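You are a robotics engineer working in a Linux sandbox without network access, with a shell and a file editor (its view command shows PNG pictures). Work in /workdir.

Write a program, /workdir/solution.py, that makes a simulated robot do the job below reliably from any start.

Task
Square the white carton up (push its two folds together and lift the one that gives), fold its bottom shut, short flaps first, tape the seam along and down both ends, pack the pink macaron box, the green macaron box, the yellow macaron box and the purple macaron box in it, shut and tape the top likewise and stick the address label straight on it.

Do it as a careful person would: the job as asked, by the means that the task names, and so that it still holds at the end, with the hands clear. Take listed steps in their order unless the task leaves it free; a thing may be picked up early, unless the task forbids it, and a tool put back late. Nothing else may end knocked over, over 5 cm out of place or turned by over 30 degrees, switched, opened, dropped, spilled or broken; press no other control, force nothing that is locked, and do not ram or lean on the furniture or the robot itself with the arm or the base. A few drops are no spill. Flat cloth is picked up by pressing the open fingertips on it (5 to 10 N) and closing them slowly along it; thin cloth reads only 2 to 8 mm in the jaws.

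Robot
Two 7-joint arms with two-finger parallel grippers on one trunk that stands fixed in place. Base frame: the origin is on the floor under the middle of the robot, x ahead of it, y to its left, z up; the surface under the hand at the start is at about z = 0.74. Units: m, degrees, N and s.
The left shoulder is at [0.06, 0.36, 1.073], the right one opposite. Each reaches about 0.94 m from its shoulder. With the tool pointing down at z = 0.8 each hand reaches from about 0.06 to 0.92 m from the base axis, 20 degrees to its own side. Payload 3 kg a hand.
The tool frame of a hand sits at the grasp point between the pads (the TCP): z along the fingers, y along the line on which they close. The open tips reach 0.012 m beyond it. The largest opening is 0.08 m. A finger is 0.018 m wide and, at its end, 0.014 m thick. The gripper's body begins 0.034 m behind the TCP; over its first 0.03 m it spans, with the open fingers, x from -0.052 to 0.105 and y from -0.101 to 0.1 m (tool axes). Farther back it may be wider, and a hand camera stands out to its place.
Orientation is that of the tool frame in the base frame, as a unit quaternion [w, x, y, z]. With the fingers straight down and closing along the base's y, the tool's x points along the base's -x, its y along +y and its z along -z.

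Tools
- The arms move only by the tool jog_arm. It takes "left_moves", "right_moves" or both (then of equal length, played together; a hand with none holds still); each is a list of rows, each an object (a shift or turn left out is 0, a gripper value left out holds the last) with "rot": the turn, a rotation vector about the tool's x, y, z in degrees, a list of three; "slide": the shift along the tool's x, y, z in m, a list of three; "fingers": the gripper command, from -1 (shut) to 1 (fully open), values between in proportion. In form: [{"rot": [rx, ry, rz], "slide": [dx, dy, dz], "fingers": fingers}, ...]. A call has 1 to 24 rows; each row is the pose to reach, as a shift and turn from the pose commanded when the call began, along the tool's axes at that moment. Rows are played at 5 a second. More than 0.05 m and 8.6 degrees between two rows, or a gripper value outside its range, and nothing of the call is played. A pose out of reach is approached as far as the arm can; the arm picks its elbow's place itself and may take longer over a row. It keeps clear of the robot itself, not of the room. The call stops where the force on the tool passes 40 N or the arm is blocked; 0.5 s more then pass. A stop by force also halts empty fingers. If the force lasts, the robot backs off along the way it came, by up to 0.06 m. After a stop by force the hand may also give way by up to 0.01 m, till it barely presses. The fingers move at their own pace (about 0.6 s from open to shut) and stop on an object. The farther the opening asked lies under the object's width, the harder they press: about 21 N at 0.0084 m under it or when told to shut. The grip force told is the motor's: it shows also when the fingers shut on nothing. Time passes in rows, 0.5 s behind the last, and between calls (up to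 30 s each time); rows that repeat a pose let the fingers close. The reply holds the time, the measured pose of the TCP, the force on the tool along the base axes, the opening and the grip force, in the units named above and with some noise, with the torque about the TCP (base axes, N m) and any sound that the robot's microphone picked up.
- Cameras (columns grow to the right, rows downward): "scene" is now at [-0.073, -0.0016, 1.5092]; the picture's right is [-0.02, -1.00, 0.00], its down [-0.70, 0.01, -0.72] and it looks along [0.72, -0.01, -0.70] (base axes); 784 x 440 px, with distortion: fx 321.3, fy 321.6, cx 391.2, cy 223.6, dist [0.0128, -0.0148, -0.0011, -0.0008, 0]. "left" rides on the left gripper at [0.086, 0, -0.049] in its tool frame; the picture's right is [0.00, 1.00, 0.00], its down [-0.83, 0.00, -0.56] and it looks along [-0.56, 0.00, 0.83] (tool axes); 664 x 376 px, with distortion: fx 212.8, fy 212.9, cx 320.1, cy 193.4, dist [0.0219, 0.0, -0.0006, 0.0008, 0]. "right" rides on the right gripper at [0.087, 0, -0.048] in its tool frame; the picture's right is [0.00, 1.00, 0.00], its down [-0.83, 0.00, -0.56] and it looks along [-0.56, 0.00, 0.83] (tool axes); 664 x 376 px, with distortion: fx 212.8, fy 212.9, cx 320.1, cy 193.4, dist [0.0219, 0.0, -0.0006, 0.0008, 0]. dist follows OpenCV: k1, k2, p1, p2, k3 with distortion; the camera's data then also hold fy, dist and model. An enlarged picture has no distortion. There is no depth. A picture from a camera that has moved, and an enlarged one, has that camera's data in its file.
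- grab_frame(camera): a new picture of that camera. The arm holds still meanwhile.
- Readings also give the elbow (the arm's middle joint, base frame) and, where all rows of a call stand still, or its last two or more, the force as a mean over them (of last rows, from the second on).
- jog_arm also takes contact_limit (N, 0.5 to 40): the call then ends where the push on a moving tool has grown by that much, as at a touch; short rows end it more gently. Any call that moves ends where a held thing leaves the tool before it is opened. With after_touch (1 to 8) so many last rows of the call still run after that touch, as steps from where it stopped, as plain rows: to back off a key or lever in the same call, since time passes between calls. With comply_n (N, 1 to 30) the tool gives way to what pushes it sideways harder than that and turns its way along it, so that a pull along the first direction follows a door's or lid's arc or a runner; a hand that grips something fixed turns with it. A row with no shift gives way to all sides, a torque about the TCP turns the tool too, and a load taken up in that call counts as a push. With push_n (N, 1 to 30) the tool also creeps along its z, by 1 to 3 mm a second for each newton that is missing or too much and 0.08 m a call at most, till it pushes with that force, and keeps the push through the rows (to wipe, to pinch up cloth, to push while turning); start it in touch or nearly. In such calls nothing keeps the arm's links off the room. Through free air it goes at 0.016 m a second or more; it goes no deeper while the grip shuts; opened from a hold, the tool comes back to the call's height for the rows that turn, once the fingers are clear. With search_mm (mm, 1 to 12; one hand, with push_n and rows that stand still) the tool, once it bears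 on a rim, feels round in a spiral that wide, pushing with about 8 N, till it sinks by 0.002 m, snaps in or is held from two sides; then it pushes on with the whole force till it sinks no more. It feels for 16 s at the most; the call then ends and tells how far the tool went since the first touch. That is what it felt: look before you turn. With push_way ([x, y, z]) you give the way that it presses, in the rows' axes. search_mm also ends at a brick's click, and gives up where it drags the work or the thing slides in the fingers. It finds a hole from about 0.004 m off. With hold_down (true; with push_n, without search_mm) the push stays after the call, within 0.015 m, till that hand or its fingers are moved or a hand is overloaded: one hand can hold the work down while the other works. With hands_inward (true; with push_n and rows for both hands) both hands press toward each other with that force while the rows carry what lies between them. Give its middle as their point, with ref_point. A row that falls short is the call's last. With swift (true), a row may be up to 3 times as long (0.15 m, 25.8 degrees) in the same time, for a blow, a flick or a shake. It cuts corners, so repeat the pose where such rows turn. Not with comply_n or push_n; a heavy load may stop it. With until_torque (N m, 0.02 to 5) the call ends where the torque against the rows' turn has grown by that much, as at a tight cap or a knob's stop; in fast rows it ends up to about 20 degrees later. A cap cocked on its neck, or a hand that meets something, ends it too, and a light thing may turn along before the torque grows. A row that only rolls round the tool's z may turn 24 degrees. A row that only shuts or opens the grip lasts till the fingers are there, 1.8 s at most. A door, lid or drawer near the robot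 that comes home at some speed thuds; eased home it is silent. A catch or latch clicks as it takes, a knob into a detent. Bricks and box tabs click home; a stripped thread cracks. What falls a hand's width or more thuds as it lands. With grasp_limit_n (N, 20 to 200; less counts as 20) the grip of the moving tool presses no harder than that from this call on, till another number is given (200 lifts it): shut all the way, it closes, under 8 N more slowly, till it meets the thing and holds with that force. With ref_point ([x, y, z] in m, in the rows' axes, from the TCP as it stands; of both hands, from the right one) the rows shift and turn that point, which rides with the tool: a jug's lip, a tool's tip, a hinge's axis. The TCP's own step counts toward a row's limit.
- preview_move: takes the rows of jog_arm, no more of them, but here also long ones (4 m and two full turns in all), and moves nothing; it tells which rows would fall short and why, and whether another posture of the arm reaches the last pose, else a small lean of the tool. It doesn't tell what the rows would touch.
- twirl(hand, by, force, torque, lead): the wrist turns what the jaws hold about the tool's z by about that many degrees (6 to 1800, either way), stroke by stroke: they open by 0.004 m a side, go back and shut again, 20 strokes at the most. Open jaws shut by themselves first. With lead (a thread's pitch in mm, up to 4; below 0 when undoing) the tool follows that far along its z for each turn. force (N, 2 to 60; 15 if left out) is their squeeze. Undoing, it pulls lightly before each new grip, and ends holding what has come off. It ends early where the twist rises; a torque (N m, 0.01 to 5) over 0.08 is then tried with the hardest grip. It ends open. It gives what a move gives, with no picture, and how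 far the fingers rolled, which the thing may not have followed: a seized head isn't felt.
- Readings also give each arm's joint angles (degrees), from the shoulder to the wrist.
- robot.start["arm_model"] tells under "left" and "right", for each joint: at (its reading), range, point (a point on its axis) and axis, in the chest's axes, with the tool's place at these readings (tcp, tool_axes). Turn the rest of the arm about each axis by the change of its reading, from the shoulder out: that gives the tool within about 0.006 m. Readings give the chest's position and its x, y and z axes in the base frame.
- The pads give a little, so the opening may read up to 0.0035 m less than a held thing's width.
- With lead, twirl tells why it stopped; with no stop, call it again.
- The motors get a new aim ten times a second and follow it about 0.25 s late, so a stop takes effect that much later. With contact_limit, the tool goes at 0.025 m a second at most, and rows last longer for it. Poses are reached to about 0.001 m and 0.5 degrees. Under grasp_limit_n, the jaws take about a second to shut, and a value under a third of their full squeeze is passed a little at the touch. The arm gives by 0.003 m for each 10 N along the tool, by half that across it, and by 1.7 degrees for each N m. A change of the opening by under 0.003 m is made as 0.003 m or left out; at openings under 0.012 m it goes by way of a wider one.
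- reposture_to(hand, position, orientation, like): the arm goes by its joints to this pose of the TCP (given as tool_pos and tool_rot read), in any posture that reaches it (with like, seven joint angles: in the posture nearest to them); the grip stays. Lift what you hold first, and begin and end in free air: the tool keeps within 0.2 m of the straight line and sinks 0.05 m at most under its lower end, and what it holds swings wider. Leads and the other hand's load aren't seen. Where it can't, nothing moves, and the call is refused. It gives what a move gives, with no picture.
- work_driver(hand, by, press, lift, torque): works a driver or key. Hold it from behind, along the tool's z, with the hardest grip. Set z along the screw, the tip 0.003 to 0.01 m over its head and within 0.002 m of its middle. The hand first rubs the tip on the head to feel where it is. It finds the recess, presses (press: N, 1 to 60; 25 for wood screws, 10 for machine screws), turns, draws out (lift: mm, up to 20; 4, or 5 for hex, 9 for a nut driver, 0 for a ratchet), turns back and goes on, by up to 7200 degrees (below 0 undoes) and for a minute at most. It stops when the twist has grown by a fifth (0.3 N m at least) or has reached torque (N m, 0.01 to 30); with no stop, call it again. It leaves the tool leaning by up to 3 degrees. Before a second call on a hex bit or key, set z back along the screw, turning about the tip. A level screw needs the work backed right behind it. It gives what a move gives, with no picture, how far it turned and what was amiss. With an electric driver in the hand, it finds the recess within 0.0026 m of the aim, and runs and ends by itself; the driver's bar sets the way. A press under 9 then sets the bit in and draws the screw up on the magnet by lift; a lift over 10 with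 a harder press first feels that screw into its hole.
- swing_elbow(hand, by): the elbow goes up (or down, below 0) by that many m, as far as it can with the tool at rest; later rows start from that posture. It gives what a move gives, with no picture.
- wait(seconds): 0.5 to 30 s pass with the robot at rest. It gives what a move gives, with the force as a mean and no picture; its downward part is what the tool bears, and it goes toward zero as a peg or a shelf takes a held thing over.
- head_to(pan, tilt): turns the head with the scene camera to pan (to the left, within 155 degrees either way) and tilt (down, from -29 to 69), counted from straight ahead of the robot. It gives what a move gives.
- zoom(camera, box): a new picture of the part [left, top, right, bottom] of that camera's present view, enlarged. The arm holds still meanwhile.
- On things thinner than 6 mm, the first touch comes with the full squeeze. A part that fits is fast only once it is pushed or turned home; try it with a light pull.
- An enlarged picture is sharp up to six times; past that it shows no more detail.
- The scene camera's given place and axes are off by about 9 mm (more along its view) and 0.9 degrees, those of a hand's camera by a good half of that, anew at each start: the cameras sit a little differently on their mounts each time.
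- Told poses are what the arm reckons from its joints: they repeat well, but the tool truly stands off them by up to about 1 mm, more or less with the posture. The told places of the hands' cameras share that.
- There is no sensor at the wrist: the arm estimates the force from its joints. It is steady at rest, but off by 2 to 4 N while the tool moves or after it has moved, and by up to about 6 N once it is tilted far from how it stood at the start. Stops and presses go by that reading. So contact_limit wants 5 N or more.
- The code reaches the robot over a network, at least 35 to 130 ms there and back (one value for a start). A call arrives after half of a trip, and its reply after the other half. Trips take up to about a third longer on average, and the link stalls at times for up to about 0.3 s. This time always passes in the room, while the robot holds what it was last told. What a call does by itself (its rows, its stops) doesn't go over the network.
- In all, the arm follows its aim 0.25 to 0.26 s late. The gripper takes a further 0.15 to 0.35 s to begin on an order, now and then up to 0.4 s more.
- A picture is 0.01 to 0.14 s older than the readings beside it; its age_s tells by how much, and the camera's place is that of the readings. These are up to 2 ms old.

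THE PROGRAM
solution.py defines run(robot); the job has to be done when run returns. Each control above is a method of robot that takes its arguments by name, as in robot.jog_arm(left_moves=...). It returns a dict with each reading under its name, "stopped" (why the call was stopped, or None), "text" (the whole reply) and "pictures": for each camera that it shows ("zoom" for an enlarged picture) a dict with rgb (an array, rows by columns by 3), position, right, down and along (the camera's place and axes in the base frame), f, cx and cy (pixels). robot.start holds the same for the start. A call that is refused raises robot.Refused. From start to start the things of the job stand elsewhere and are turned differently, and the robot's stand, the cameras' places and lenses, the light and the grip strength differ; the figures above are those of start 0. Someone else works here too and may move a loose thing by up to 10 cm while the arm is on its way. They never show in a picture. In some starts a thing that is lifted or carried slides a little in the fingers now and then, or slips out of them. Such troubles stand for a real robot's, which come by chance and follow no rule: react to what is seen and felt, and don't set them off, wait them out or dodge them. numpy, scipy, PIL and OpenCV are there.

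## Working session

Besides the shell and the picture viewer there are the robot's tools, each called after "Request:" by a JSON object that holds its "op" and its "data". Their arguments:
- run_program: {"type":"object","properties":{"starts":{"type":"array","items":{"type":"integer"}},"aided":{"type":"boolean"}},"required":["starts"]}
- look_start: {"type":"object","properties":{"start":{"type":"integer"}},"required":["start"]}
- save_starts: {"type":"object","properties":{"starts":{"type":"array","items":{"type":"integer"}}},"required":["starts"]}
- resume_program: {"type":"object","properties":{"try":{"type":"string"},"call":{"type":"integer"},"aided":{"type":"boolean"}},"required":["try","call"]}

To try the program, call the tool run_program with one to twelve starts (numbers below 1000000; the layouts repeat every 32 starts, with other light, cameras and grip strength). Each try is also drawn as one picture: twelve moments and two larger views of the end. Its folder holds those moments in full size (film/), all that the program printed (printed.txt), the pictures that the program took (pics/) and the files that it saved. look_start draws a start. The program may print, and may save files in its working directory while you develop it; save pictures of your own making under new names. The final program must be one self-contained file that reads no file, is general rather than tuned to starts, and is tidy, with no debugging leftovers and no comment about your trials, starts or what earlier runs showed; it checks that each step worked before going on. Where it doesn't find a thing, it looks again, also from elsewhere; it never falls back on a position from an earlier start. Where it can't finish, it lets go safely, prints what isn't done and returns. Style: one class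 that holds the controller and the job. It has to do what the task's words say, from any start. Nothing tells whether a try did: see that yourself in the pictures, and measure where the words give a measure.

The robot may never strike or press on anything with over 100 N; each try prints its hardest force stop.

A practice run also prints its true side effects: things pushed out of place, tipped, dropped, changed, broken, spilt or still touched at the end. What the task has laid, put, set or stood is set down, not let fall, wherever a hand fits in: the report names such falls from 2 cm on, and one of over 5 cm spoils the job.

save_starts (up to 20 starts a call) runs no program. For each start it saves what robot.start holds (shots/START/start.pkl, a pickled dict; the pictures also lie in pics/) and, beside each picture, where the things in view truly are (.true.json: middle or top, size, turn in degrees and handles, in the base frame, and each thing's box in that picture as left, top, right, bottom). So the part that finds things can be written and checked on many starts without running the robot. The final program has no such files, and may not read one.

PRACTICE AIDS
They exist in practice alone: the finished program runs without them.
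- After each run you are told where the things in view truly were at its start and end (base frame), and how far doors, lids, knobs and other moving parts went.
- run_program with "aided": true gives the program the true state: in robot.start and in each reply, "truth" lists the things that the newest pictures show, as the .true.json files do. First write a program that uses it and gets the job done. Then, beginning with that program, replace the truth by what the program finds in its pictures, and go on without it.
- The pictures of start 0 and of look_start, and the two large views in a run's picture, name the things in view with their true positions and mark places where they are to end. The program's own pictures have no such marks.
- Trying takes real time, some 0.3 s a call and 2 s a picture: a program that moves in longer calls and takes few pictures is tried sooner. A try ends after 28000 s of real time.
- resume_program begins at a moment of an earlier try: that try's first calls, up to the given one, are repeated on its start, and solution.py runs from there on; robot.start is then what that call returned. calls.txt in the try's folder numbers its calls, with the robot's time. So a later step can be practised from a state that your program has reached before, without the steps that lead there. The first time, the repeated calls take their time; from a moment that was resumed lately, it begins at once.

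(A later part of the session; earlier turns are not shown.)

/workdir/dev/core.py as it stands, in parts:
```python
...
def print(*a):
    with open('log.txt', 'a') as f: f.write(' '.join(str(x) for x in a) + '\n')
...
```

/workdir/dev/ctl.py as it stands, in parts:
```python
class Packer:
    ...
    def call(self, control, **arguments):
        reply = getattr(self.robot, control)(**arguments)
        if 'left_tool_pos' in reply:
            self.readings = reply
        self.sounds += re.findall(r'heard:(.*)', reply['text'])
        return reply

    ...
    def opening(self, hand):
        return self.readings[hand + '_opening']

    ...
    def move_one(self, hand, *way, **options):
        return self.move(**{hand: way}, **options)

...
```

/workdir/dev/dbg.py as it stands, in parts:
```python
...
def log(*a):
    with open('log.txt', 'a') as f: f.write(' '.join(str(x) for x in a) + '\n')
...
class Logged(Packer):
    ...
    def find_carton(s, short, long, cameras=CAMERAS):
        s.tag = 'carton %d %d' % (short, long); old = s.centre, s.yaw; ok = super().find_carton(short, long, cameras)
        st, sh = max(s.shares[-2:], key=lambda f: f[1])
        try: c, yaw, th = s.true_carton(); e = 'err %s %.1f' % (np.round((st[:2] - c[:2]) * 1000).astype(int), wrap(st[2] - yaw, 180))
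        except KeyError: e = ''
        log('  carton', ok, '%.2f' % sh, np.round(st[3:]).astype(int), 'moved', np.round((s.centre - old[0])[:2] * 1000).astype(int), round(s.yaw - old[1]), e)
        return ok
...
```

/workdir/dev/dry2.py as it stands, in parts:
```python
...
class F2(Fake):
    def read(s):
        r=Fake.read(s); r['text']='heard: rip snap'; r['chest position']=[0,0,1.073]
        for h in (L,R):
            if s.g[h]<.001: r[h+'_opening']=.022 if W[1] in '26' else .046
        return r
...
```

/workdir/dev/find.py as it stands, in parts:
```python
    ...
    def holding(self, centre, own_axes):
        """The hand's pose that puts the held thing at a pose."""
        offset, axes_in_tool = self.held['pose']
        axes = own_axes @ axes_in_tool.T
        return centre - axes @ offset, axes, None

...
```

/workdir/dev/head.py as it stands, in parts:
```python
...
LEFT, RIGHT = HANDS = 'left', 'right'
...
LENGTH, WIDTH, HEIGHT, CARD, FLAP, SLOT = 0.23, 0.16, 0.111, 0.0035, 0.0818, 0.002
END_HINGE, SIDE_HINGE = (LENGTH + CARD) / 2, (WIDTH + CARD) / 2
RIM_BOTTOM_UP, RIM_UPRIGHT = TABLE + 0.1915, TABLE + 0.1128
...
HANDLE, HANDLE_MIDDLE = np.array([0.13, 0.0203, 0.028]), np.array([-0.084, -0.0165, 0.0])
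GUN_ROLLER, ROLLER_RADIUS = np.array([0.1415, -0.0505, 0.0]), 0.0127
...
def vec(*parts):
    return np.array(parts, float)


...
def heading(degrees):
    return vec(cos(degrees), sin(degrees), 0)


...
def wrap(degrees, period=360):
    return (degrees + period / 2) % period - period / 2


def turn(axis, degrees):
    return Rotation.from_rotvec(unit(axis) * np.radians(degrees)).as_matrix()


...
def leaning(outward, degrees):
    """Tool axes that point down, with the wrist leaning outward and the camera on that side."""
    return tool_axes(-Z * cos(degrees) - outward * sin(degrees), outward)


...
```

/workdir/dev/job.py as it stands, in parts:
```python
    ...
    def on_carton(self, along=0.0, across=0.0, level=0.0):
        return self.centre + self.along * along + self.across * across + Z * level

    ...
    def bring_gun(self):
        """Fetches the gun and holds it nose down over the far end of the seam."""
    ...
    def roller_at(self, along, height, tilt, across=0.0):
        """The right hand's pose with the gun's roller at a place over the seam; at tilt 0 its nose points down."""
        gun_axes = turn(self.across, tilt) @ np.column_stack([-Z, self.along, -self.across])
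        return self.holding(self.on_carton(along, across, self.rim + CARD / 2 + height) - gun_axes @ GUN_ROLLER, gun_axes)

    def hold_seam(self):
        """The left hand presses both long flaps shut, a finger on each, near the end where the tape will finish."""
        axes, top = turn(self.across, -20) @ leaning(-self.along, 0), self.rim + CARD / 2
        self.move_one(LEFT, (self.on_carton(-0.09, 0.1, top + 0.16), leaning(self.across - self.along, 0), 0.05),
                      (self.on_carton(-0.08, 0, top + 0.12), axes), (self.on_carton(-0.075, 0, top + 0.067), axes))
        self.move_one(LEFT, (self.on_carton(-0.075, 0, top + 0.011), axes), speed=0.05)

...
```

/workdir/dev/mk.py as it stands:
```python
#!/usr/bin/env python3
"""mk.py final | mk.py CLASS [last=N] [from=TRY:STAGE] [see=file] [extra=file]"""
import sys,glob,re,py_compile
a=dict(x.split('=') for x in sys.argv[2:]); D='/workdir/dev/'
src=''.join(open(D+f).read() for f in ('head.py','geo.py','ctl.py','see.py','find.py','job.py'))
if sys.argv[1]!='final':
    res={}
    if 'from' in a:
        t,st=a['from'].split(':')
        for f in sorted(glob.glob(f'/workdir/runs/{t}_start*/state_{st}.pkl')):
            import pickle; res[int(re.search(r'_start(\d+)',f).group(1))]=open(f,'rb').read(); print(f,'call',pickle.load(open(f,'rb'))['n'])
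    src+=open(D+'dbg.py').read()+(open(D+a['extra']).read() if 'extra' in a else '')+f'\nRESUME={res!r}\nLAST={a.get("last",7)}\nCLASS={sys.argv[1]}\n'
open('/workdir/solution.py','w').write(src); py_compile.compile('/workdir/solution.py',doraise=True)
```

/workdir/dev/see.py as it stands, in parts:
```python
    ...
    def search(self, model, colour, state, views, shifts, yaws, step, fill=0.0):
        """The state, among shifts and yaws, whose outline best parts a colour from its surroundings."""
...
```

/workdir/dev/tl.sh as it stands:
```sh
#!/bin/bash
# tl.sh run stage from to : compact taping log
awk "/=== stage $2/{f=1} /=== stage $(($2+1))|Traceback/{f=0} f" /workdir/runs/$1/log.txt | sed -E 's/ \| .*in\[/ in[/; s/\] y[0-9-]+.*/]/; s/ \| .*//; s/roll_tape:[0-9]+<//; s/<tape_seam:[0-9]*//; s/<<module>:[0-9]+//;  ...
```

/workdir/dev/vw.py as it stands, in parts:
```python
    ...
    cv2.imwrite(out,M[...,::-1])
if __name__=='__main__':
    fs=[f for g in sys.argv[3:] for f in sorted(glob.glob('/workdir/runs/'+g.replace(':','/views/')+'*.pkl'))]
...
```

```bash
cd /workdir/dev; for r in 029_start5; do echo == $r; ./tl.sh $r 2 8 50;  ./tl.sh $r 6 8 50; done
```

```text
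== 029_start5
#104 take_gun<bring_gun l[-2 2 14] R[707 -285 773] F[-1 0 0] o60 in[592  16 926]
#105 take_hold<take_gun l[0 2 13] R[706 -286 773] F[-2 -1 0] in[592  16 926]
  held [-2.8  1.2  0.9  0.   1.2  0.1] 0.82
#107 bring_gun l[-1 2 14] R[706 -287 808] F[0 2 -7] T[-0.4 0.4 -0. ] gun[-4 2 0] t0 in[592  16 926]
#108 bring_gun l[-1 2 14] R[706 -286 998] F[2 2 -7] T[-0.5 0.4 -0. ] gun[-3 1 -1] t0 in[592  16 926]
#109 bring_gun l[-1 2 14] R[697 -205 1153] F[-2 -4 -8] T[0.4 -0.1 -0.5] gun[-3 1 0] t84 in[592  16 926]
#110 bring_gun l[-1 2 14] R[780 -66 1155] F[-6 -5 -6] T[0.1 0. -0.5] gun[-3 1 -1] t90 in[592  16 926]
  held [-0.   0.2  1.1 -0.2  0.2 -0.2] 0.85
#112 tape_seam l[-1 2 14] R[863 -102 974] F[-6 -4 -7] T[0.2 -0.2 -0.5] gun[-3 0 0] t90 in[592  16 926]
  held [ 2.3 -0.3  1.2 -0.  -3.4  0.4] 0.84
#114 tape_end l[-1 2 14] R[856 -99 973] F[0 -6 -8] T[0.1 -0.5 -0.2] gun[-7 0 0] t92  rip in[592  16 926]
#115 tape_end l[-3 2 14] R[854 -100 974] F[3 -6 -8] T[0.1 -0.8 -0.2] gun[-6 1 0] t92 in[591  17 926]
#116 tape_end l[-4 3 14] R[854 -100 1017] F[0 -5 -8] T[-0. -0.7 -0.5] gun[-6 1 1] t92  rip in[591  17 927]
#117 round_corner l[0 2 11] R[749 -54 1121] F[0 -6 -3] T[0. -0.5 -0.3] gun[-6 1 1] t93  rip in[592  17 926]
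#118 round_corner l[0 2 11] R[742 -51 1124] F[-1 -6 -3] T[-0.1 -0.3 -0.4] gun[-6 1 1] t93 in[592  17 926]
  held [-0.9  0.1 -0.  -0.2  3.4 -0.5] 0.86
#120 bear_on_top l[0 0 10] R[733 -47 1127] F[2 -6 6] T[0.2 -0.5 -0.5] gun[-5 0 -1] t91 in[592  16 926]
#121 tape_seam l[0 1 11] R[633 -3 1131] F[-2 -8 9] T[0. 0. -0.3] gun[-5 0 -2] t90  rip, rip in[592  16 926]
#122 hold_beside_seam L[613 74 962] F[-1 -1 1] o70 r F[-2 -6 9] T[0. 0.1 -0.2] gun[-5 0 -1] t90 in[592  16 926]
#123 hold_beside_seam L[613 74 949] F[-4 0 18] o70 r F[-2 -6 9] T[0. 0.1 -0.3] gun[-5 1 -1] t91 in[592  16 926]
#124 tape_seam l[-3 1 17] R[460 70 1130] F[-2 -4 5] T[0. -0.3 -0.3] gun[-5 1 -1] t90  rip, rip, rip, rip in[592  17 926]
  held [-2.5  0.2  0.  -0.2  0.1 -0.4] 0.94
#126 round_corner l[-3 0 18] R[342 119 1061] F[-4 -3 -6] T[0.3 0.2 -0.4] gun[-2 1 -2] t90 in[592  17 926]
#127 round_corner l[-3 0 18] R[311 132 1008] F[-3 -1 -5] T[0.2 0.2 -0.4] gun[-2 1 -1] t90 in[592  17 926]
#128 tape_seam l[-3 1 18] R[310 133 1002] F[-4 -1 -5] T[0.2 0.2 -0.4] gun[-2 0 -2] t90 in[592  17 926]
#129 tape_end l[-3 0 18] R[310 133 1002] F[-4 -1 -5] T[0.2 0.2 -0.4] gun[-2 0 -2] t90 in[592  17 926]
#130 tape_end l[-2 0 18] R[311 132 1002] F[-6 0 -5] T[0.2 0.4 -0.3] gun[-2 1 -1] t90 in[592  17 926]
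#131 tape_end l[-1 -1 17] R[312 132 1002] F[-8 0 -5] T[0.3 0.5 -0.4] gun[-2 1 -1] t90  rip in[593  17 926]
#132 tape_end l[2 -2 16] R[314 131 1001] F[-10 1 -5] T[0.4 0.6 -0.5] gun[-2 0 -1] t90 in[594  16 926]
#133 tape_end l[2 -3 16] R[314 131 960] F[-9 -1 -4] T[0.3 0.6 -0.5] gun[-2 1 -1] t90  rip in[594  16 926]
#134 cut_tape l[2 -2 16] R[350 115 1015] F[-5 -2 -6] T[0.4 0.4 -0.6] gun[-3 0 -1] t90 in[594  16 926]
#135 cut_tape l[2 -2 16] R[368 108 1032] F[-8 -2 -8] T[0.5 0.5 -0.7] gun[-2 0 -2] t90 in[594  16 926]
#136 cut_tape l[2 -2 16] R[378 104 1039] F[-7 -3 -7] T[0.3 0.4 -0.8] gun[-2 0 -1] t90  snap in[594  16 926]
#137 tape_seam l[2 -2 16] R[404 93 1155] F[-5 -4 -8] T[0.3 0.1 -0.6] gun[-2 0 -2] t90 in[594  16 926]
#138 tape_seam l[1 -1 16] R[533 -72 1194] F[-4 -4 -7] T[0.3 0.2 -0.5] gun[-2 0 -1] t90 in[594  16 926]
#139 put_down l[1 -2 15] R[680 -255 1050] F[0 -1 -6] T[-0.1 0.3 -0.1] gun[-2 1 -2] t15 in[594  16 926]
#140 put_down l[1 -1 15] R[705 -286 864] F[0 1 -5] T[-0.3 0.2 0. ] gun[-3 1 -2] t0 in[594  16 926]
  held [ 0.9  0.2 -0.7  0.   0.6 -0. ] 0.82
#142 put_down l[2 -2 15] R[705 -286 790] F[0 2 -4] T[-0.5 0.1 0.1] gun[-3 1 -2] t0 in[594  16 926]
#143 put_down l[1 -1 15] R[705 -286 773] F[0 3 -5] T[-0.5 0.3 0.1] gun[-2 1 -2] t0 in[594  16 926]
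#144 release<put_down l[1 -1 15] R[705 -286 772] F[0 2 -1] o50 T[-0.4 0. 0.1] gun[-2 2 -2] t0 in[594  16 926]
#145 release<put_down l[1 -1 15] R[717 -285 821] F[1 1 0] o50 in[594  16 926]
#146 tape_seam L[637 130 1002] F[1 0 -1] o70 in[594  19 926]
#297 take_gun<bring_gun l[-2 2 13] R[706 -284 771] F[0 2 1] o60 in[587  19 748]
#298 take_hold<take_gun l[-2 2 12] R[706 -284 772] F[1 1 2] in[587  19 748]
  held [-1.9  1.3 -0.2  0.2  1.3  0.1] 0.83
#300 bring_gun l[-2 2 13] R[706 -284 805] F[-2 1 -5] T[-0.4 0.2 -0.1] gun[-2 1 -2] t0 in[587  19 748]
#301 bring_gun l[-2 2 13] R[707 -284 996] F[0 -1 -6] T[-0.2 0.2 -0.2] gun[-2 1 -3] t0 in[587  19 748]
#302 bring_gun l[-2 2 13] R[700 -205 1083] F[-4 -4 -6] T[0.2 0.1 -0.5] gun[-3 1 -2] t84 in[587  19 748]
#303 bring_gun l[-2 2 13] R[782 -66 1074] F[-7 -5 -6] T[0. 0.1 -0.6] gun[-3 0 -2] t90 in[587  19 748]
  held [-1.2 -0.2  1.  -0.3  0.6 -0.2] 0.86
#305 tape_seam l[-3 2 13] R[864 -100 893] F[-3 -5 -6] T[-0. -0.1 -0.3] gun[-3 0 -3] t90 in[587  19 748]
  held [ 0.4 -0.5  1.2 -0.1 -2.7  0.3] 0.85
#307 tape_end l[-3 2 14] R[859 -100 893] F[0 -5 -7] T[0. -0.5 -0.2] gun[-4 1 -1] t92 in[587  19 748]
#308 tape_end l[-2 2 13] R[858 -99 894] F[1 -5 -7] T[-0. -0.6 -0.3] gun[-3 1 -1] t92  rip in[587  19 748]
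#309 tape_end l[-4 5 15] R[856 -99 894] F[2 -6 -5] T[-0.2 -0.8 -0.5] gun[-3 1 -1] t92 in[587  19 748]
#310 tape_end l[-4 4 14] R[855 -99 938] F[1 -6 -8] T[-0.2 -0.8 -0.6] gun[-3 2 -1] t92  rip in[587  19 748]
#311 round_corner l[-2 4 13] R[751 -54 1043] F[-2 -5 -1] T[-0.2 -0.3 -0.5] gun[-4 1 -1] t93  rip in[587  19 748]
#312 round_corner l[-3 4 14] R[744 -51 1045] F[-2 -6 0] T[-0.2 -0.1 -0.6] gun[-4 1 -1] t93 in[587  19 748]
  held [-1.4  0.1 -0.6 -0.4  2.9 -0.5] 0.86
#314 bear_on_top l[-2 3 13] R[734 -45 1047] F[-4 -6 7] T[-0.2 0.4 -0.4] gun[-2 1 -3] t90 in[587  19 748]
#315 bear_on_top l[-3 4 13] R[733 -44 1047] F[-4 -6 7] T[-0.1 0.4 -0.5] gun[-2 0 -3] t90 in[587  19 748]
#316 bear_on_top l[-3 4 13] R[733 -45 1047] F[-4 -6 8] T[-0.1 0.5 -0.4] gun[-2 1 -3] t90 in[587  19 748]
#317 tape_seam l[-2 3 13] R[633 -3 1052] F[-2 -6 8] T[0. -0. -0.4] gun[-2 0 -3] t90  rip, rip in[587  19 748]
#318 hold_beside_seam L[613 75 885] F[-1 -1 -1] o70 r F[-3 -5 8] T[-0.1 0.3 -0.5] gun[-2 1 -3] t90 in[587  19 748]
#319 hold_beside_seam L[614 74 870] F[-3 -1 16] o70 r F[-2 -5 8] T[-0.2 0.2 -0.4] gun[-2 1 -3] t90 in[587  19 748]
#320 tape_seam l[-3 -1 15] R[460 69 1051] F[-4 -6 4] T[-0. -0.3 -0.5] gun[-2 0 -3] t90  rip, rip, rip, rip in[587  19 748]
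  held [-0.7 -0.   0.2 -0.4 -0.  -0.2] 0.94
#322 round_corner l[-3 -1 16] R[342 118 983] F[-4 -4 -5] T[0.1 0.2 -0.5] gun[-2 1 -3] t90 in[587  19 748]
#323 round_corner l[-3 -1 16] R[311 131 930] F[-3 -3 -3] T[0. 0.2 -0.4] gun[-2 1 -2] t90 in[587  19 748]
#324 tape_seam l[-3 0 16] R[311 131 923] F[-4 -3 -4] T[-0. 0.3 -0.4] gun[-2 0 -3] t90 in[587  19 748]
#325 tape_end l[-2 -1 15] R[312 132 923] F[-4 -2 -4] T[-0. 0.4 -0.5] gun[-2 0 -3] t90 in[587  19 748]
#326 tape_end l[-2 -1 15] R[312 131 923] F[-7 0 -4] T[0.1 0.5 -0.5] gun[-1 1 -3] t90  rip in[587  19 748]
#327 tape_end l[0 -2 15] R[313 130 923] F[-11 0 -3] T[0.1 0.8 -0.6] gun[-1 0 -3] t90 in[587  19 748]
#328 tape_end l[0 -2 15] R[313 130 881] F[-9 0 -3] T[0. 0.6 -0.6] gun[-2 1 -3] t90  rip in[588  19 748]
#329 cut_tape l[0 -2 15] R[349 115 936] F[-6 -2 -6] T[0.3 0.4 -0.8] gun[-2 1 -3] t90  snap, rip, snap, rip, snap, rip, snap, rip in[588  19 748]
#330 tape_seam l[0 -1 16] R[406 91 1076] F[-4 -5 -6] T[0.1 0.2 -0.5] gun[-1 0 -3] t90  snap in[588  19 748]
#331 tape_seam l[0 -2 15] R[535 -71 1115] F[-6 -2 -7] T[0.1 0.1 -0.7] gun[-2 1 -3] t90 in[588  19 748]
#332 put_down l[1 -3 13] R[681 -252 1035] F[0 0 -6] T[-0.2 0.3 -0.1] gun[-2 1 -3] t15 in[588  19 748]
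#333 put_down l[0 -2 15] R[706 -284 862] F[0 0 -4] T[-0.4 0.3 -0. ] gun[-2 2 -3] t0 in[588  19 748]
  held [ 0.6 -0.2 -0.8 -0.   0.2 -0.1] 0.82
#335 put_down l[0 -2 16] R[705 -284 787] F[-1 0 -3] T[-0.4 0.1 0. ] gun[-2 1 -3] t0 in[588  19 748]
#336 put_down l[0 -2 15] R[706 -283 772] F[-1 1 -2] T[-0.3 0.4 0. ] gun[-3 1 -3] t0 in[588  19 748]
#337 release<put_down l[0 -2 15] R[706 -284 770] F[-1 0 -1] o50 T[-0.1 0. -0. ] gun[-2 1 -4] t0 in[588  19 748]
#338 release<put_down l[1 -2 15] R[717 -282 819] F[1 1 -1] o50 in[588  19 748]
#339 tape_seam L[637 129 924] F[0 -2 0] o70 in[588  20 748]
```

```bash
cd /workdir/runs/029_start0; ls . film | head -40; awk '/^#107 /,/^#110 /' full.txt | cut -c1-260; tail -22 log.txt | cut -c1-200
```

```text
.:
calls.txt
film
film.png
full.txt
log.txt
pics
printed.txt
solution.py
state_0.pkl
state_1.pkl
state_2.pkl
views

film:
00_0s.png
01_18s.png
02_42s.png
03_60s.png
04_82s.png
05_94s.png
06_116s.png
07_137s.png
08_166s.png
09_196s.png
10_220s.png
11_249s.png
#107 tape_seam:1014<<module>:74
time: 212.4
left_tool_pos: [0.524, 0.0457, 0.9483]
left_tool_rot: [0.175, 0.193, 0.965, -0.035]
left_contact_force: [-2.5, 1.5, 9.3]
left_torque: [-0.1, -0.03, -0.18]
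left_opening: 0.0493
left_gripper_force: 0.1
left_joint angles: [-5.9, 8.5, 38.1, 136.9, -27.6, 17.8, 33.3]
left_elbow: [0.1759, 0.321, 1.3758]
right_tool_pos: [0.8615, -0.101, 0.9704]
right_tool_rot: [-0.612, 0.655, 0.039, 0.442]
right_contact_force: [-1.2, 2.5, -4.5]
right_torque: [0.69, -0.36, -0.27]
right_opening: 0.022
right_gripper_force: 21.7
right_joint angles: [-8.2, 57.3, 26.6, 75.2, 110.0, 54.1, 84.0]
right_elbow: [0.368, -0.367, 1.1821]
right joints allow a turn about the tool's z of: [30.0, -300.0]
chest position: [-0.0001, -0.0, 1.073]
chest axes: [[1.0, 0.0, 0.0001], [0.0, 1.0, 0.0], [-0.0001, 0.0, 1.0]]
head pan, tilt: [0.1, 47.0]
#109 roll_tape:974<tape_end:981
time: 213.6
left_tool_pos: [0.5239, 0.0459, 0.9483]
left_tool_rot: [0.174, 0.192, 0.965, -0.035]
left_contact_force: [-3.0, 2.7, 9.4]
left_torque: [-0.08, -0.01, -0.1]
left_opening: 0.0493
left_gripper_force: 0.1
left_joint angles: [-5.9, 8.5, 38.2, 137.0, -27.4, 17.9, 33.3]
left_elbow: [0.1749, 0.321, 1.3761]
right_tool_pos: [0.8572, -0.1, 0.9705]
right_tool_rot: [-0.609, 0.643, 0.025, 0.464]
right_contact_force: [3.8, 1.5, -4.3]
right_torque: [0.46, -0.53, -0.43]
right_opening: 0.022
right_gripper_force: 20.4
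right_joint angles: [-9.3, 56.7, 28.2, 77.6, 114.4, 54.2, 78.9]
right_elbow: [0.3658, -0.37, 1.186]
right joints allow a turn about the tool's z of: [40.0, -300.0]
chest position: [-0.0, -0.0001, 1.073]
chest axes: [[1.0, 0.0, 0.0], [0.0, 1.0, 0.0001], [0.0, -0.0001, 1.0]]
head pan, tilt: [0.1, 47.0]
#110 roll_tape:974<tape_end:981
  File "solution.py", line 1394, in go
    try: f()
         ~^^
  File "solution.py", line 1016, in tape_seam
    self.tape_end(1, -TAIL, -0.005, far_tilt)
    ~~~~~~~~~~~~~^^^^^^^^^^^^^^^^^^^^^^^^^^^^
  File "solution.py", line 986, in tape_end
    self.require(False, 'the tape did not take on the end wall')
    ~~~~~~~~~~~~^^^^^^^^^^^^^^^^^^^^^^^^^^^^^^^^^^^^^^^^^^^^^^^^
  File "solution.py", line 267, in require
    raise RuntimeError(trouble)
RuntimeError: the tape did not take on the end wall

#123 t227 let_go:1291<<module>:74 l F[-3 3 9] R[838 -90 1120] F[-1 2 -4] o23 T[0.7 -0.1 -0.5] g21 gun[-11 4 -2] t91 heard: rip, snap | bbf90 bw92 fbf90 in[593  17 926] y157 lbf90 lw88
#124 t233 put_down:656<let_go:1292 l F[-3 3 10] R[697 -204 1052] F[1 1 -4] o22 T[0.5 0.4 0. ] g21 gun[-12 1 -2] t38 | bbf90 bw92 fbf90 in[593  17 926] y157 lbf90 lw88
#125 t238 put_down:656<let_go:1292 l F[-2 2 8] R[636 -253 865] F[0 -1 1] o22 T[0. -0.1 -0.1] g21 gun[-10 1 22] t29 | bbf90 bw92 fbf90 in[593  17 926] y157 lbf90 lw88
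  held [ 6.8  1.2  4.   0.  30.7 -0.5] 0.40
#127 t240 put_down:659<let_go:1292 l F[-3 3 9] R[642 -254 795] F[0 -1 -2] o22 T[-0. 0. -0.] g21 gun[-17 1 5] t6 | bbf90 bw92 fbf90 in[593  17 926] y157 lbf90 lw88
#128 t242 put_down:660<let_go:1292 l F[-2 3 9] R[642 -253 777] F[0 -1 -1] o22 T[-0.2 -0.2 -0.4] g21 gun[-18 1 1] t1 | bbf90 bw92 fbf90 in[593  17 926] y157 lbf90 lw88
#129 t244 release:649<put_down:661 l F[-2 2 9] R[642 -253 777] F[0 0 0] o50 T[0. -0. -0.3] g0 gun[-18 1 2] t0 | bbf90 bw92 fbf90 in[593  17 926] y157 lbf90 lw88
#130 t245 release:651<put_down:661 l F[-2 2 9] R[629 -252 826] F[0 -1 -1] o50 | bbf90 bw92 fbf90 in[593  17 926] y157 lbf90 lw88
#131 t249 park:342<let_go:1293 L[540 280 1130] F[-1 1 1] o80 R[539 -279 1130] F[1 1 0] o80 | bbf53 bw92 fbf53 in[593  18 926] y157 lbf89 lw88
```

```bash
cd /workdir/dev; ./tl.sh 029_start2 2 14 60; ./tl.sh 029_start2 6 1 10
```

```text
#105 bring_gun l[1 -2 12] R[708 -64 1155] F[-4 1 -6] T[0.5 -0.3 -0.2] gun[-3 2 -1] t90 in[520  17 926]
  held [ 0.2  1.1 -1.  -0.1 -0.3 -0.1] 0.84
#107 tape_seam l[0 -2 13] R[792 -98 974] F[-3 0 -5] T[0.4 -0.4 -0.1] gun[-3 2 -1] t90 in[520  17 926]
  held [ 1.4  0.5 -0.1  0.1 -2.9  0.4] 0.88
#109 tape_end l[0 -1 13] R[786 -96 973] F[0 0 -5] T[0.4 -0.5 0. ] gun[-5 1 2] t92 in[520  17 926]
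#110 tape_end l[0 -1 12] R[785 -96 974] F[2 -1 -6] T[0.4 -0.7 -0. ] gun[-5 1 1] t92  rip in[520  17 926]
#111 tape_end l[-1 -1 13] R[783 -96 974] F[5 -3 -5] T[0.2 -1. -0.1] gun[-5 0 1] t92 in[520  17 926]
#112 tape_end l[-2 0 14] R[782 -96 1018] F[3 -4 -6] T[0.2 -1. -0.1] gun[-5 2 1] t92  rip in[519  17 926]
#113 round_corner l[0 -1 13] R[677 -50 1122] F[0 -2 -2] T[0.5 -0.5 -0.2] gun[-5 1 1] t93  rip in[520  17 926]
#114 round_corner l[0 -1 13] R[671 -48 1125] F[0 -2 -4] T[0.6 -0.3 -0. ] gun[-5 1 1] t93 in[520  17 926]
  held [-1.1  1.1 -0.6 -0.2  2.8 -0.2] 0.86
#116 bear_on_top l[0 -2 13] R[660 -42 1127] F[-1 0 5] T[0.8 -0.1 -0.2] gun[-4 1 0] t91 in[520  17 926]
#117 tape_seam l[2 -2 12] R[561 0 1131] F[-2 -1 8] T[0.5 -0. 0. ] gun[-3 1 1] t90  rip, rip in[520  17 926]
#118 hold_beside_seam L[542 74 963] F[-1 -3 -1] o70 r F[-4 -1 8] T[0.6 0.1 -0.1] gun[-3 1 1] t91 in[520  17 926]
#119 hold_beside_seam L[541 74 949] F[-3 -3 14] o70 r F[-2 0 6] T[0.8 -0.1 -0.1] gun[-4 0 0] t91 in[520  17 926]
#120 tape_seam l[-3 -3 14] R[388 71 1130] F[-2 -1 4] T[0.7 -0.4 -0. ] gun[-4 1 0] t90  rip, rip, rip, rip in[520  17 926]
  held [ 1.   1.   0.2  0.3 -0.1 -0.1] 0.94
#122 round_corner l[-2 -3 14] R[270 120 1060] F[-3 -1 -6] T[0.8 0.2 -0.1] gun[-4 1 0] t90 in[520  17 926]
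#123 round_corner l[-3 -3 14] R[239 133 1008] F[-3 0 -6] T[0.7 -0. -0.2] gun[-4 1 1] t90  rip in[520  17 926]
#124 tape_seam l[-2 -4 15] R[239 133 1002] F[-6 2 -6] T[0.9 0.3 -0.2] gun[-4 1 0] t90 in[520  17 926]
#125 tape_end l[-2 -3 14] R[239 133 1001] F[-6 3 -5] T[0.8 0.4 -0.3] gun[-4 0 1] t90 in[520  17 926]
#126 tape_end l[-1 -4 14] R[239 132 1002] F[-7 3 -6] T[0.9 0.5 -0.2] gun[-4 1 0] t90 in[521  17 926]
#127 tape_end l[1 -5 14] R[241 132 1002] F[-9 4 -5] T[0.9 0.6 -0.3] gun[-3 1 0] t90 in[521  17 926]
#128 tape_end l[2 -6 14] R[242 132 1002] F[-10 4 -5] T[0.8 0.6 -0.4] gun[-3 1 0] t90 in[522  17 926]
#129 tape_end l[3 -6 13] R[242 131 1002] F[-11 4 -5] T[0.9 0.6 -0.4] gun[-4 0 0] t90 in[523  16 926]
#130 tape_end l[5 -6 13] R[244 131 1002] F[-12 4 -4] T[0.8 0.6 -0.4] gun[-4 1 0] t90 in[524  16 926]
#131 tape_end l[5 -7 13] R[245 130 1002] F[-12 4 -5] T[0.9 0.7 -0.2] gun[-4 0 0] t90 in[524  16 926]
#132 tape_end l[6 -7 12] R[246 130 1002] F[-12 4 -5] T[0.9 0.7 -0.2] gun[-4 0 0] t90 in[524  16 926]
#133 tape_end l[6 -7 12] R[248 129 1002] F[-11 3 -7] T[1.1 0.8 -0.3] gun[-4 -1 0] t90 in[525  16 926]
#134 tape_end l[7 -7 12] R[249 129 1002] F[-11 2 -6] o23 T[1. 0.7 -0.3] gun[-4 -1 0] t90 in[526  17 926]
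#135 tape_end l[7 -7 12] R[251 128 1002] F[-11 4 -6] o23 T[1. 0.8 -0.3] gun[-4 -2 0] t90  rip in[526  17 926]
#136 tape_end l[7 -7 12] R[253 126 1002] F[-11 4 -4] o23 T[0.9 0.8 -0.1] gun[-4 -3 0] t89 in[527  17 926]
#137 tape_end l[6 -6 13] R[254 126 960] F[-10 2 -5] o23 T[1. 0.8 -0. ] gun[-4 -3 0] t89  rip in[527  17 926]
#138 cut_tape l[4 -5 13] R[290 111 1014] F[-2 -2 -8] o23 T[0.6 0.1 -0.3] gun[-4 -3 0] t90 in[527  17 926]
#139 cut_tape l[3 -5 14] R[308 103 1032] F[-3 0 -7] o23 T[0.6 0.1 -0.4] gun[-5 -3 0] t90 in[527  17 926]
#140 cut_tape l[3 -5 14] R[318 99 1038] F[-2 0 -5] o23 T[0.5 0. -0.3] gun[-4 -2 0] t90 in[527  17 926]
#141 cut_tape l[3 -6 14] R[326 96 1044] F[-4 0 -6] o23 T[0.6 0.3 -0.3] gun[-5 -3 0] t90  snap in[527  17 926]
#142 tape_seam l[2 -4 14] R[333 93 1155] F[-3 -1 -7] T[0.8 -0.2 -0.2] gun[-4 -1 0] t90 in[526  17 926]
#143 tape_seam l[2 -6 13] R[462 -70 1194] F[-3 0 -6] T[0.5 -0.1 -0.1] gun[-4 0 0] t90 in[526  17 926]
#144 put_down l[1 -5 14] R[604 -249 1044] F[-2 1 -4] T[0. 0.2 0. ] gun[-4 1 0] t13 in[526  17 926]
#145 put_down l[1 -5 14] R[623 -274 863] F[1 0 -4] T[-0.2 0.3 0.1] gun[-4 1 1] t1 in[526  17 926]
  held [-1.1 -0.1  0.9 -0.1  0.6 -0.1] 0.85
#147 put_down l[1 -5 14] R[623 -274 788] F[0 0 -4] T[-0.1 0.3 0.1] gun[-3 0 0] t0 in[526  17 926]
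#148 put_down l[1 -5 14] R[624 -273 773] F[1 0 1] T[0. 0.3 0.1] gun[-4 0 0] t0 in[526  17 926]
#149 release<put_down l[1 -5 14] R[624 -274 774] F[0 1 0] o50 T[-0.1 -0.1 0. ] gun[-4 0 1] t0 in[526  17 926]
#150 release<put_down l[1 -5 14] R[635 -274 819] F[0 1 -1] o50 in[526  17 926]
#151 tape_seam L[564 129 1003] F[-1 -5 0] o70 in[526  20 926]
=== stage 6 after call 285 t=548 wall=1307
#286 hold_seam L[445 48 921] F[-1 -1 1] o50 in[510  21 748]
#287 hold_seam L[446 47 869] F[-1 -1 15] o49 in[510  21 748]
  carton False 0.33 [ 2 90 90 90 93] moved [0 0] 0 err [-15   6] 0.3
```

```bash
cd /workdir/dev; cp job.py job_029.bak; cat > x2.py <<'EOF'
class Exp(Logged):
    def allow_for_slip(s): pass
    def tape_seam(s):
        end = END_HINGE + CARD / 2
        s.hold_seam(); s.find_carton(90, 90, [RIGHT]); s.bring_gun()
        def at(along, h, tilt, across, yaw):
            axes = turn(Z, yaw) @ turn(s.across, tilt) @ np.column_stack([-Z, s.along, -s.across])
            return s.holding(s.on_carton(along, across, s.rim + CARD / 2 + h) - axes @ GUN_ROLLER, axes)
        s.move_one(RIGHT, s.roller_at(end + 0.03, 0.01, 50), speed=0.08, spin=30)
        for h, across, yaw in ((-.075, .05, 0), (-.075, -.05, -4), (-.045, .05, 4), (-.045, -.05, -2), (-.015, .05, -7), (-.015, -.05, 7)):
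            log('EXP', h, across, yaw)
            touch = end + ROLLER_RADIUS + across * np.tan(np.radians(2.4))
            s.move_one(RIGHT, at(touch + .02, h, 50, across, yaw), at(touch + .008, h, 50, across, yaw), speed=.06)
            s.sounds = []
            for bite in np.arange(-.006, .008, .001):
                s.move_one(RIGHT, at(touch - bite, h, 50, across, yaw), speed=.02)
                if s.sounds or s.opening(RIGHT) > .0228: break
            log('bite', round(bite * 1000), s.sounds)
            s.move_one(RIGHT, at(touch + .02, h, 50, across, yaw), speed=.04)
            s.move_one(RIGHT, at(touch + .02, h + .05, 50, across, yaw), speed=.04)
EOF
./mk.py Exp last=2 from=029:2 extra=x2.py
```

```text
/workdir/runs/029_start0/state_2.pkl call 92
/workdir/runs/029_start13/state_2.pkl call 108
/workdir/runs/029_start2/state_2.pkl call 92
/workdir/runs/029_start5/state_2.pkl call 97
```

Request:
{"op": "resume_program", "data": {"try": "029_start5", "call": 97, "aided": true}}

```text
start 5: the program ran to its end; ended at 319 s after 116 calls; force stops 0; side effects: pc carton back bottom is still touched; pc carton front bottom is still touched; pc gun is still touched; picture: runs/030_start5/film.png
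truly, at the start (base frame, m): pink macaron box middle [0.585, 0.314, 0.762], turned 1.0 degrees; white carton inside top [0.668, 0.139, 0.823], turned -109.0 degrees; green macaron box middle [0.602, 0.479, 0.762], turned 156.0 degrees; yellow macaron box middle [0.618, -0.475, 0.762], turned -146.0 degrees; purple macaron box middle [0.868, -0.399, 0.762], turned 9.0 degrees; address label middle [0.761, 0.372, 0.815], turned -79.0 degrees; white carton left bottom flap middle [0.639, 0.186, 0.748], turned to 0.0 degrees (shut 90.0, open 0.0); white carton front bottom flap middle [0.624, 0.154, 0.742], turned to 0.0 degrees (shut 90.0, open 0.0); white carton right bottom flap middle [0.564, -0.031, 0.745], turned to -0.0 degrees (shut 90.0, open 0.0); white carton back bottom flap middle [0.572, 0.003, 0.751], turned to 0.0 degrees (shut 90.0, open 0.0); white carton back wall middle [0.663, -0.028, 0.751], turned to 178.0 degrees (shut 90.0, open 0.0); white carton back top flap middle [0.754, -0.06, 0.751], turned to 0.0 degrees (shut 90.0, open 0.0); white carton left wall middle [0.727, 0.156, 0.748], turned to 2.0 degrees (shut 90.0, open 0.0); red tape gun middle [0.746, -0.264, 0.769], turned 8.0 degrees; label feeder middle [0.786, 0.377, 0.777], turned -79.0 degrees; white carton left top flap middle [0.814, 0.126, 0.748], turned to 0.0 degrees (shut 90.0, open 0.0)
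truly, at the end (base frame, m): pink macaron box middle [0.585, 0.314, 0.762], turned 1.0 degrees; white carton inside top [0.591, 0.018, 0.926], turned 158.0 degrees; green macaron box middle [0.602, 0.479, 0.762], turned 156.0 degrees; yellow macaron box middle [0.618, -0.475, 0.762], turned -146.0 degrees; purple macaron box middle [0.868, -0.399, 0.762], turned 9.0 degrees; address label middle [0.761, 0.372, 0.815], turned -79.0 degrees; white carton right bottom flap middle [0.516, 0.046, 0.928], turned to 90.0 degrees (shut 90.0, open 0.0); red tape gun middle [0.843, -0.121, 1.017], turned 164.0 degrees; white carton back bottom flap middle [0.569, -0.018, 0.932], turned to 90.3 degrees (shut 90.0, open 0.0); white carton right wall middle [0.479, 0.063, 0.876], turned to 87.6 degrees (shut 90.0, open 0.0); white carton front bottom flap middle [0.606, 0.056, 0.932], turned to 90.3 degrees (shut 90.0, open 0.0); white carton back wall middle [0.554, -0.056, 0.876], turned to 92.4 degrees (shut 90.0, open 0.0); white carton left bottom flap middle [0.659, -0.008, 0.928], turned to 90.0 degrees (shut 90.0, open 0.0); white carton right top flap middle [0.479, 0.063, 0.784], turned to 0.0 degrees (shut 90.0, open 0.0); white carton back top flap middle [0.554, -0.055, 0.78], turned to 1.5 degrees (shut 90.0, open 0.0); white carton front top flap middle [0.621, 0.093, 0.78], turned to 1.0 degrees (shut 90.0, open 0.0)
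truly, parts that move: white carton left bottom flap turns from 90 (shut) to 0 (open) degrees: 0 at the start, 0 to 117.7 on the way, 90 at the end; white carton front bottom flap turns from 90 (shut) to 0 (open) degrees: 0 at the start, -79 to 90.3 on the way, 90.3 at the end; white carton right bottom flap turns from 90 (shut) to 0 (open) degrees: -0 at the start, -0 to 121.5 on the way, 90 at the end; white carton back bottom flap turns from 90 (shut) to 0 (open) degrees: 0 at the start, -77.8 to 90.3 on the way, 90.3 at the end; white carton back wall turns from 90 (shut) to 0 (open) degrees: 178 at the start, 54.5 to 178 on the way, 92.4 at the end; white carton back top flap turns from 90 (shut) to 0 (open) degrees: 0 at the start, 0 to 3.3 on the way, 1.5 at the end; white carton left wall turns from 90 (shut) to 0 (open) degrees: 2 at the start, 2 to 125.5 on the way, 87.6 at the end; white carton left top flap turns from 90 (shut) to 0 (open) degrees: 0 at the start, 0 to 0 on the way, 0 at the end
The carton is packed, taped and labelled.
```

```bash
cd /workdir/runs/030_start5; awk '/^EXP/{printf "\n%s: ",$0} /^bite/{printf " => %s ;",$0} /^#/{ if (match($0,/R\[[^]]*\] F\[[^]]*\]/)) {s=substr($0,RSTART,RLENGTH); sub(/.*F/,"",s); printf "%s",s; if (match($0,/heard:[^|]*/)) printf "<%s>",substr($0,RSTART+6,RLENGTH-6)}}' log.txt | cut -c1-420; echo; grep carton log.txt | tail -1
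```

```text
[1 0 0][1 1 0][-1 1 0][-1 0 4][-1 0 -7][1 2 -5][-5 -4 -5][-6 -4 -6][-7 -4 -6]
EXP -0.075 0.05 0: [-5 -4 -7][-4 -4 -7][-3 -5 -7][-2 -5 -8][-2 -5 -8][-2 -4 -8][-1 -5 -7][-1 -6 -6][0 -6 -6][1 -7 -7][1 -6 -7][2 -6 -8][3 -7 -7][3 -7 -7][3 -7 -8] => bite 7 [] ;[-5 -2 -6][-5 -5 -6]
EXP -0.075 -0.05 -4: [-5 -6 -6][-5 -6 -5][-6 -6 -6][-5 -5 -5][-4 -6 -5][-4 -5 -5][-4 -5 -4][-3 -6 -4][-1 -7 -5][0 -7 -5][2 -7 -5][3 -8 -5][4 -8 -4][5 -9 -4][5 -8 -5] => bite 7 [] ;[-4 -5 -6][-6 -5 -6]
EXP -0.045 0.05 4: [-5 -2 -7][-4 -3 -7][-4 -2 -6][-4 -3 -6][-4 -3 -6][-5 -4 -5][-4 -3 -5][-3 -4 -5][-3 -5 -5][-1 -5 -4][0 -5 -4][1 -5 -4][0 -6 -5][2 -6 -4][2 -6 -4] => bite 7 [] ;[-5 -5 -7][-6 -4 -8]
EXP -0.045 -0.05 -2: [-4 -4 -6][-3 -4 -7][-4 -5 -6][-4 -5 -7][-4 -4 -7][-4 -4 -7][-4 -4 -6][-4 -3 -6][-4 -3 -6][-2 -5 -7][-1 -5 -7][0 -5 -7][1 -5 -6][2 -5 -6][4 -6 -6] => bite 7 [] ;[-4 -3 -6][-5 -3 -7]
EXP -0.015 0.05 -7: [-3 -4 -6][-3 -4 -6][-2 -4 -5][-3 -2 -5][-3 -3 -5][-3 -3 -6][-3 -3 -6][-3 -3 -5][-3 -3 -5][-1 -3 -6][0 -5 -6][2 -5 -6][2 -5 -6][3 -6 -6][5 -6 -6] => bite 7 [] ;[-4 -4 -5][-4 -4 -8]
EXP -0.015 -0.05 7: [-4 -3 -6][-4 -4 -6][-4 -4 -6][-4 -4 -6][-3 -4 -6][-3 -4 -7][-4 -4 -6][-2 -5 -6][0 -6 -6][0 -6 -6][2 -7 -5][3 -7 -5][3 -7 -4][4 -8 -5][5 -8 -5] => bite 7 [] ;[-5 -3 -6][-3 -4 -7]

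  carton True 0.58 [-2 90 90 90 81] moved [0 1] 0 err [1 1] 0.1
```

View /workdir/runs/030_start5/film.png

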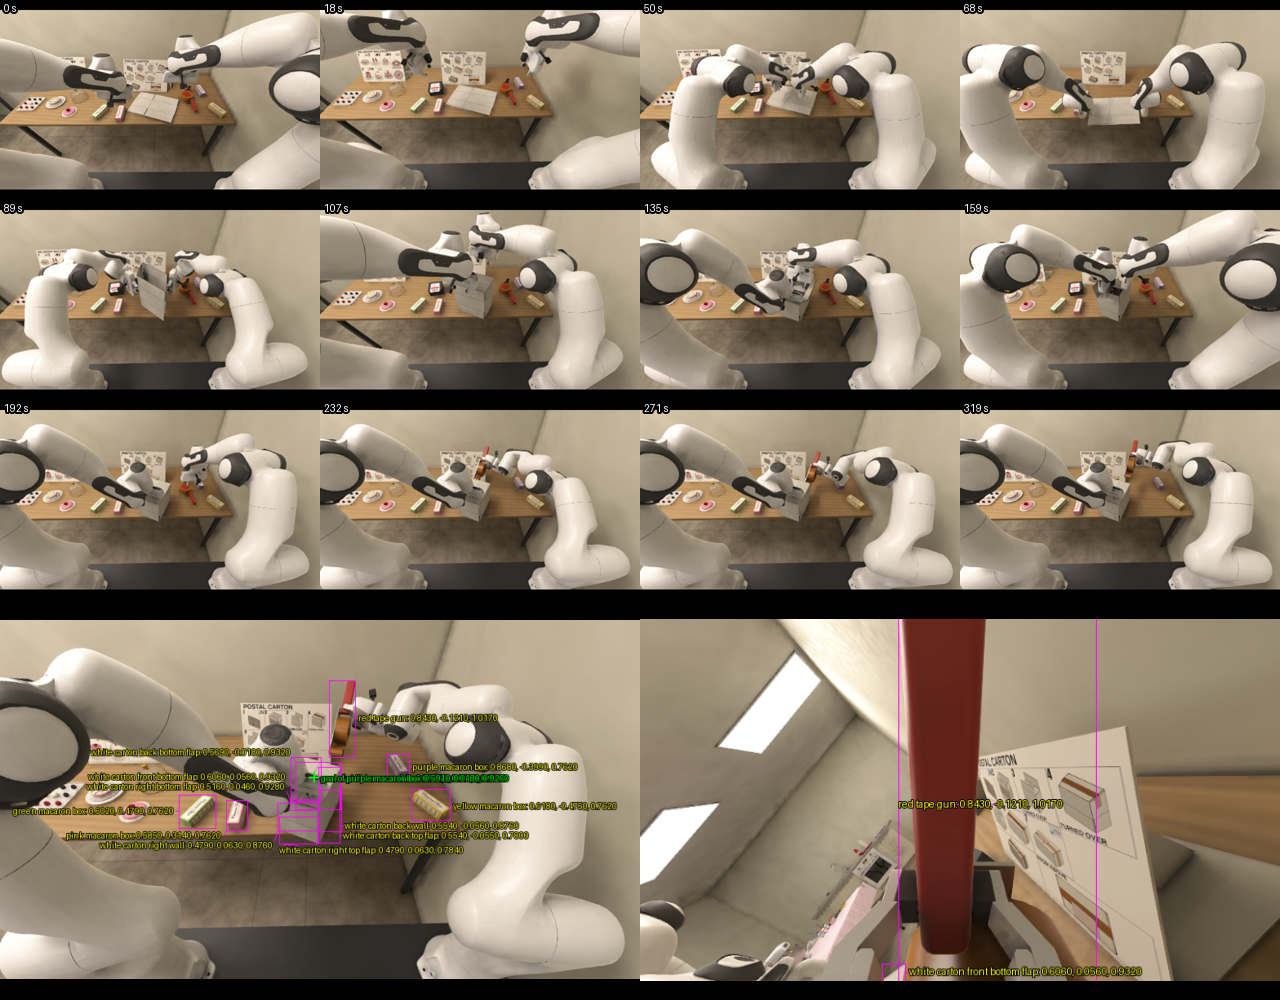

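```bash
cd /workdir/dev; cat > t20.py <<'EOF'
import re,sys,glob,numpy as np
from scipy.spatial.transform import Rotation as R
exec(open('head.py').read())
def table(run,only=None):
    log={int(l.split()[0][1:]):l for l in open(f'/workdir/runs/{run}/log.txt') if l.startswith('#')}
    try: full=re.split(r'^#(\d+) ',open(f'/workdir/runs/{run}/full.txt').read(),flags=re.M)
    except FileNotFoundError: return
    off=None; out=[]
    for n,t in zip(full[1::2],full[2::2]):
        n=int(n); l=log.get(n,''); w=t.split('\n')[0]
        g=lambda k: np.array(eval(re.search(k+r': (\[.*?\])',t).group(1)))
        m=re.search(r'gun\[([^]]*)\]',l)
        if 'bring_gun' in w and m and off is None: off=np.array([float(x) for x in m.group(1).split()])/1000
        if 'put_down' in w: off=None
        if not re.search('tape_end|round_corner|cut_tape|roll_tape',w): continue
        i=re.search(r'in\[([^]]*)\] y(-?\d+)',l)
        if not i: continue
        c=np.array([float(x) for x in i.group(1).split()])/1000; yaw=wrap(float(i.group(2))+23,180)-23
        rim=RIM_BOTTOM_UP if c[2]>.85 else RIM_UPRIGHT
        q=g('right_tool_rot'); M=R.from_quat([*q[1:],q[0]]).as_matrix(); p=g('right_tool_pos')
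        point,tool=vec(-0.039,HANDLE_MIDDLE[1],.004),leaning(-X,-14)
        r=p+M@(tool.T@(GUN_ROLLER-point)+(off if off is not None else 0))
        a=heading(yaw); b=heading(yaw+90); cen=c*[1,1,0]+b*.0033*(1 if rim>.9 else -1)*0
        wax=M@tool.T@Z
        out.append((n,re.sub(r'roll_tape:\d+<|:\d+','',w),'B' if rim>.9 else 'T',np.round([(r-cen)@a*1000,(r-cen)@b*1000,(r[2]-rim-CARD/2)*1000]).astype(int).tolist(),'yaw%.1f'%np.degrees(np.arcsin(wax@a)),'F%.0f'%(g('right_contact_force')@a),'o%.1f'%(1000*float(re.search(r'right_opening: (\S+)',t).group(1))),' '.join(re.findall(r'heard:(.*)',t))))
    return out
if __name__=='__main__':
  for run in sys.argv[1:]:
    T=table(run) or []; print('==',run); prev=None
    for k,row in enumerate(T):
        if row[1].startswith('tape_end') and abs(row[3][0])>100 and (row[-1] or k==0 or T[k-1][1]!=row[1]): print(*row)
EOF
python3 t20.py $(ls /workdir/runs | grep -E '^02[6-9]_start') | cut -c1-110
```

```text
== 026_start0
== 026_start1
== 026_start10
== 026_start13
== 026_start4
== 027_start0
== 027_start10
== 027_start13
== 027_start4
== 028_start0
104 tape_end B [129, 0, -51] yaw0.1 F-2 o22.0 
106 tape_end B [128, -1, -51] yaw0.1 F2 o22.0  rip
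108 tape_end B [126, -1, -7] yaw-0.1 F2 o22.3  rip
118 tape_end B [-137, 1, -9] yaw0.1 F-1 o22.0 
120 tape_end B [-136, 0, -10] yaw0.1 F-4 o22.0  rip
122 tape_end B [-136, 4, -51] yaw-2.0 F-5 o22.0  rip
== 028_start13
103 tape_end B [129, -2, -49] yaw0.2 F5 o22.1 
106 tape_end B [127, -2, -51] yaw-0.0 F10 o22.1  rip
108 tape_end B [125, -2, -7] yaw-0.0 F9 o22.4  rip
118 tape_end B [-136, -2, -8] yaw-0.1 F3 o21.9 
122 tape_end B [-135, 1, -10] yaw-0.9 F-1 o21.9  rip
124 tape_end B [-134, 3, -52] yaw-1.7 F-2 o22.1  rip
== 028_start2
103 tape_end B [129, 1, -50] yaw-0.2 F-3 o22.0 
106 tape_end B [127, 0, -51] yaw-0.1 F1 o22.0  rip
108 tape_end B [126, -2, -8] yaw-0.3 F4 o22.0  rip
118 tape_end B [-136, 0, -6] yaw-0.1 F-1 o22.0 
120 tape_end B [-136, -1, -7] yaw0.0 F-6 o22.0  rip
122 tape_end B [-135, 1, -50] yaw-1.0 F-7 o22.0  rip
== 029_start0
109 tape_end B [127, 4, -58] yaw-1.3 F3 o22.0 
== 029_start10
== 029_start13
125 tape_end B [129, 11, -56] yaw-1.0 F10 o22.1 
126 tape_end B [129, 11, -57] yaw-1.2 F12 o22.1  rip
128 tape_end B [126, 11, -13] yaw-1.1 F11 o22.6  rip
143 tape_end B [-130, 4, -9] yaw-0.2 F0 o22.1 
149 tape_end B [-124, 4, -9] yaw0.0 F-3 o23.0  rip
151 tape_end B [-120, 4, -51] yaw0.0 F-4 o23.7  rip
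== 029_start15
== 029_start2
109 tape_end B [128, 12, -54] yaw-1.9 F0 o22.0 
110 tape_end B [127, 12, -54] yaw-2.0 F2 o22.0  rip
112 tape_end B [127, 11, -11] yaw-2.1 F4 o22.0  rip
125 tape_end B [-134, 3, -10] yaw0.7 F-7 o22.0 
135 tape_end B [-128, 5, -11] yaw-1.2 F-12 o22.9  rip
137 tape_end B [-126, 7, -53] yaw-2.1 F-10 o23.3  rip
== 029_start5
114 tape_end B [128, 13, -56] yaw-2.6 F2 o22.0  rip
116 tape_end B [128, 12, -12] yaw-2.8 F2 o22.0  rip
129 tape_end B [-133, 1, -7] yaw-0.1 F-4 o22.0 
131 tape_end B [-133, 1, -9] yaw-0.1 F-7 o22.0  rip
133 tape_end B [-132, 4, -51] yaw-1.1 F-8 o22.0  rip
307 tape_end T [135, 8, -54] yaw-2.0 F2 o22.0 
308 tape_end T [135, 8, -54] yaw-2.0 F3 o22.0  rip
310 tape_end T [134, 7, -12] yaw-1.8 F4 o22.0  rip
325 tape_end T [-129, -1, -9] yaw0.3 F-3 o22.0 
326 tape_end T [-128, -2, -10] yaw-0.0 F-7 o22.0  rip
328 tape_end T [-128, -1, -52] yaw0.3 F-9 o22.0  rip
```

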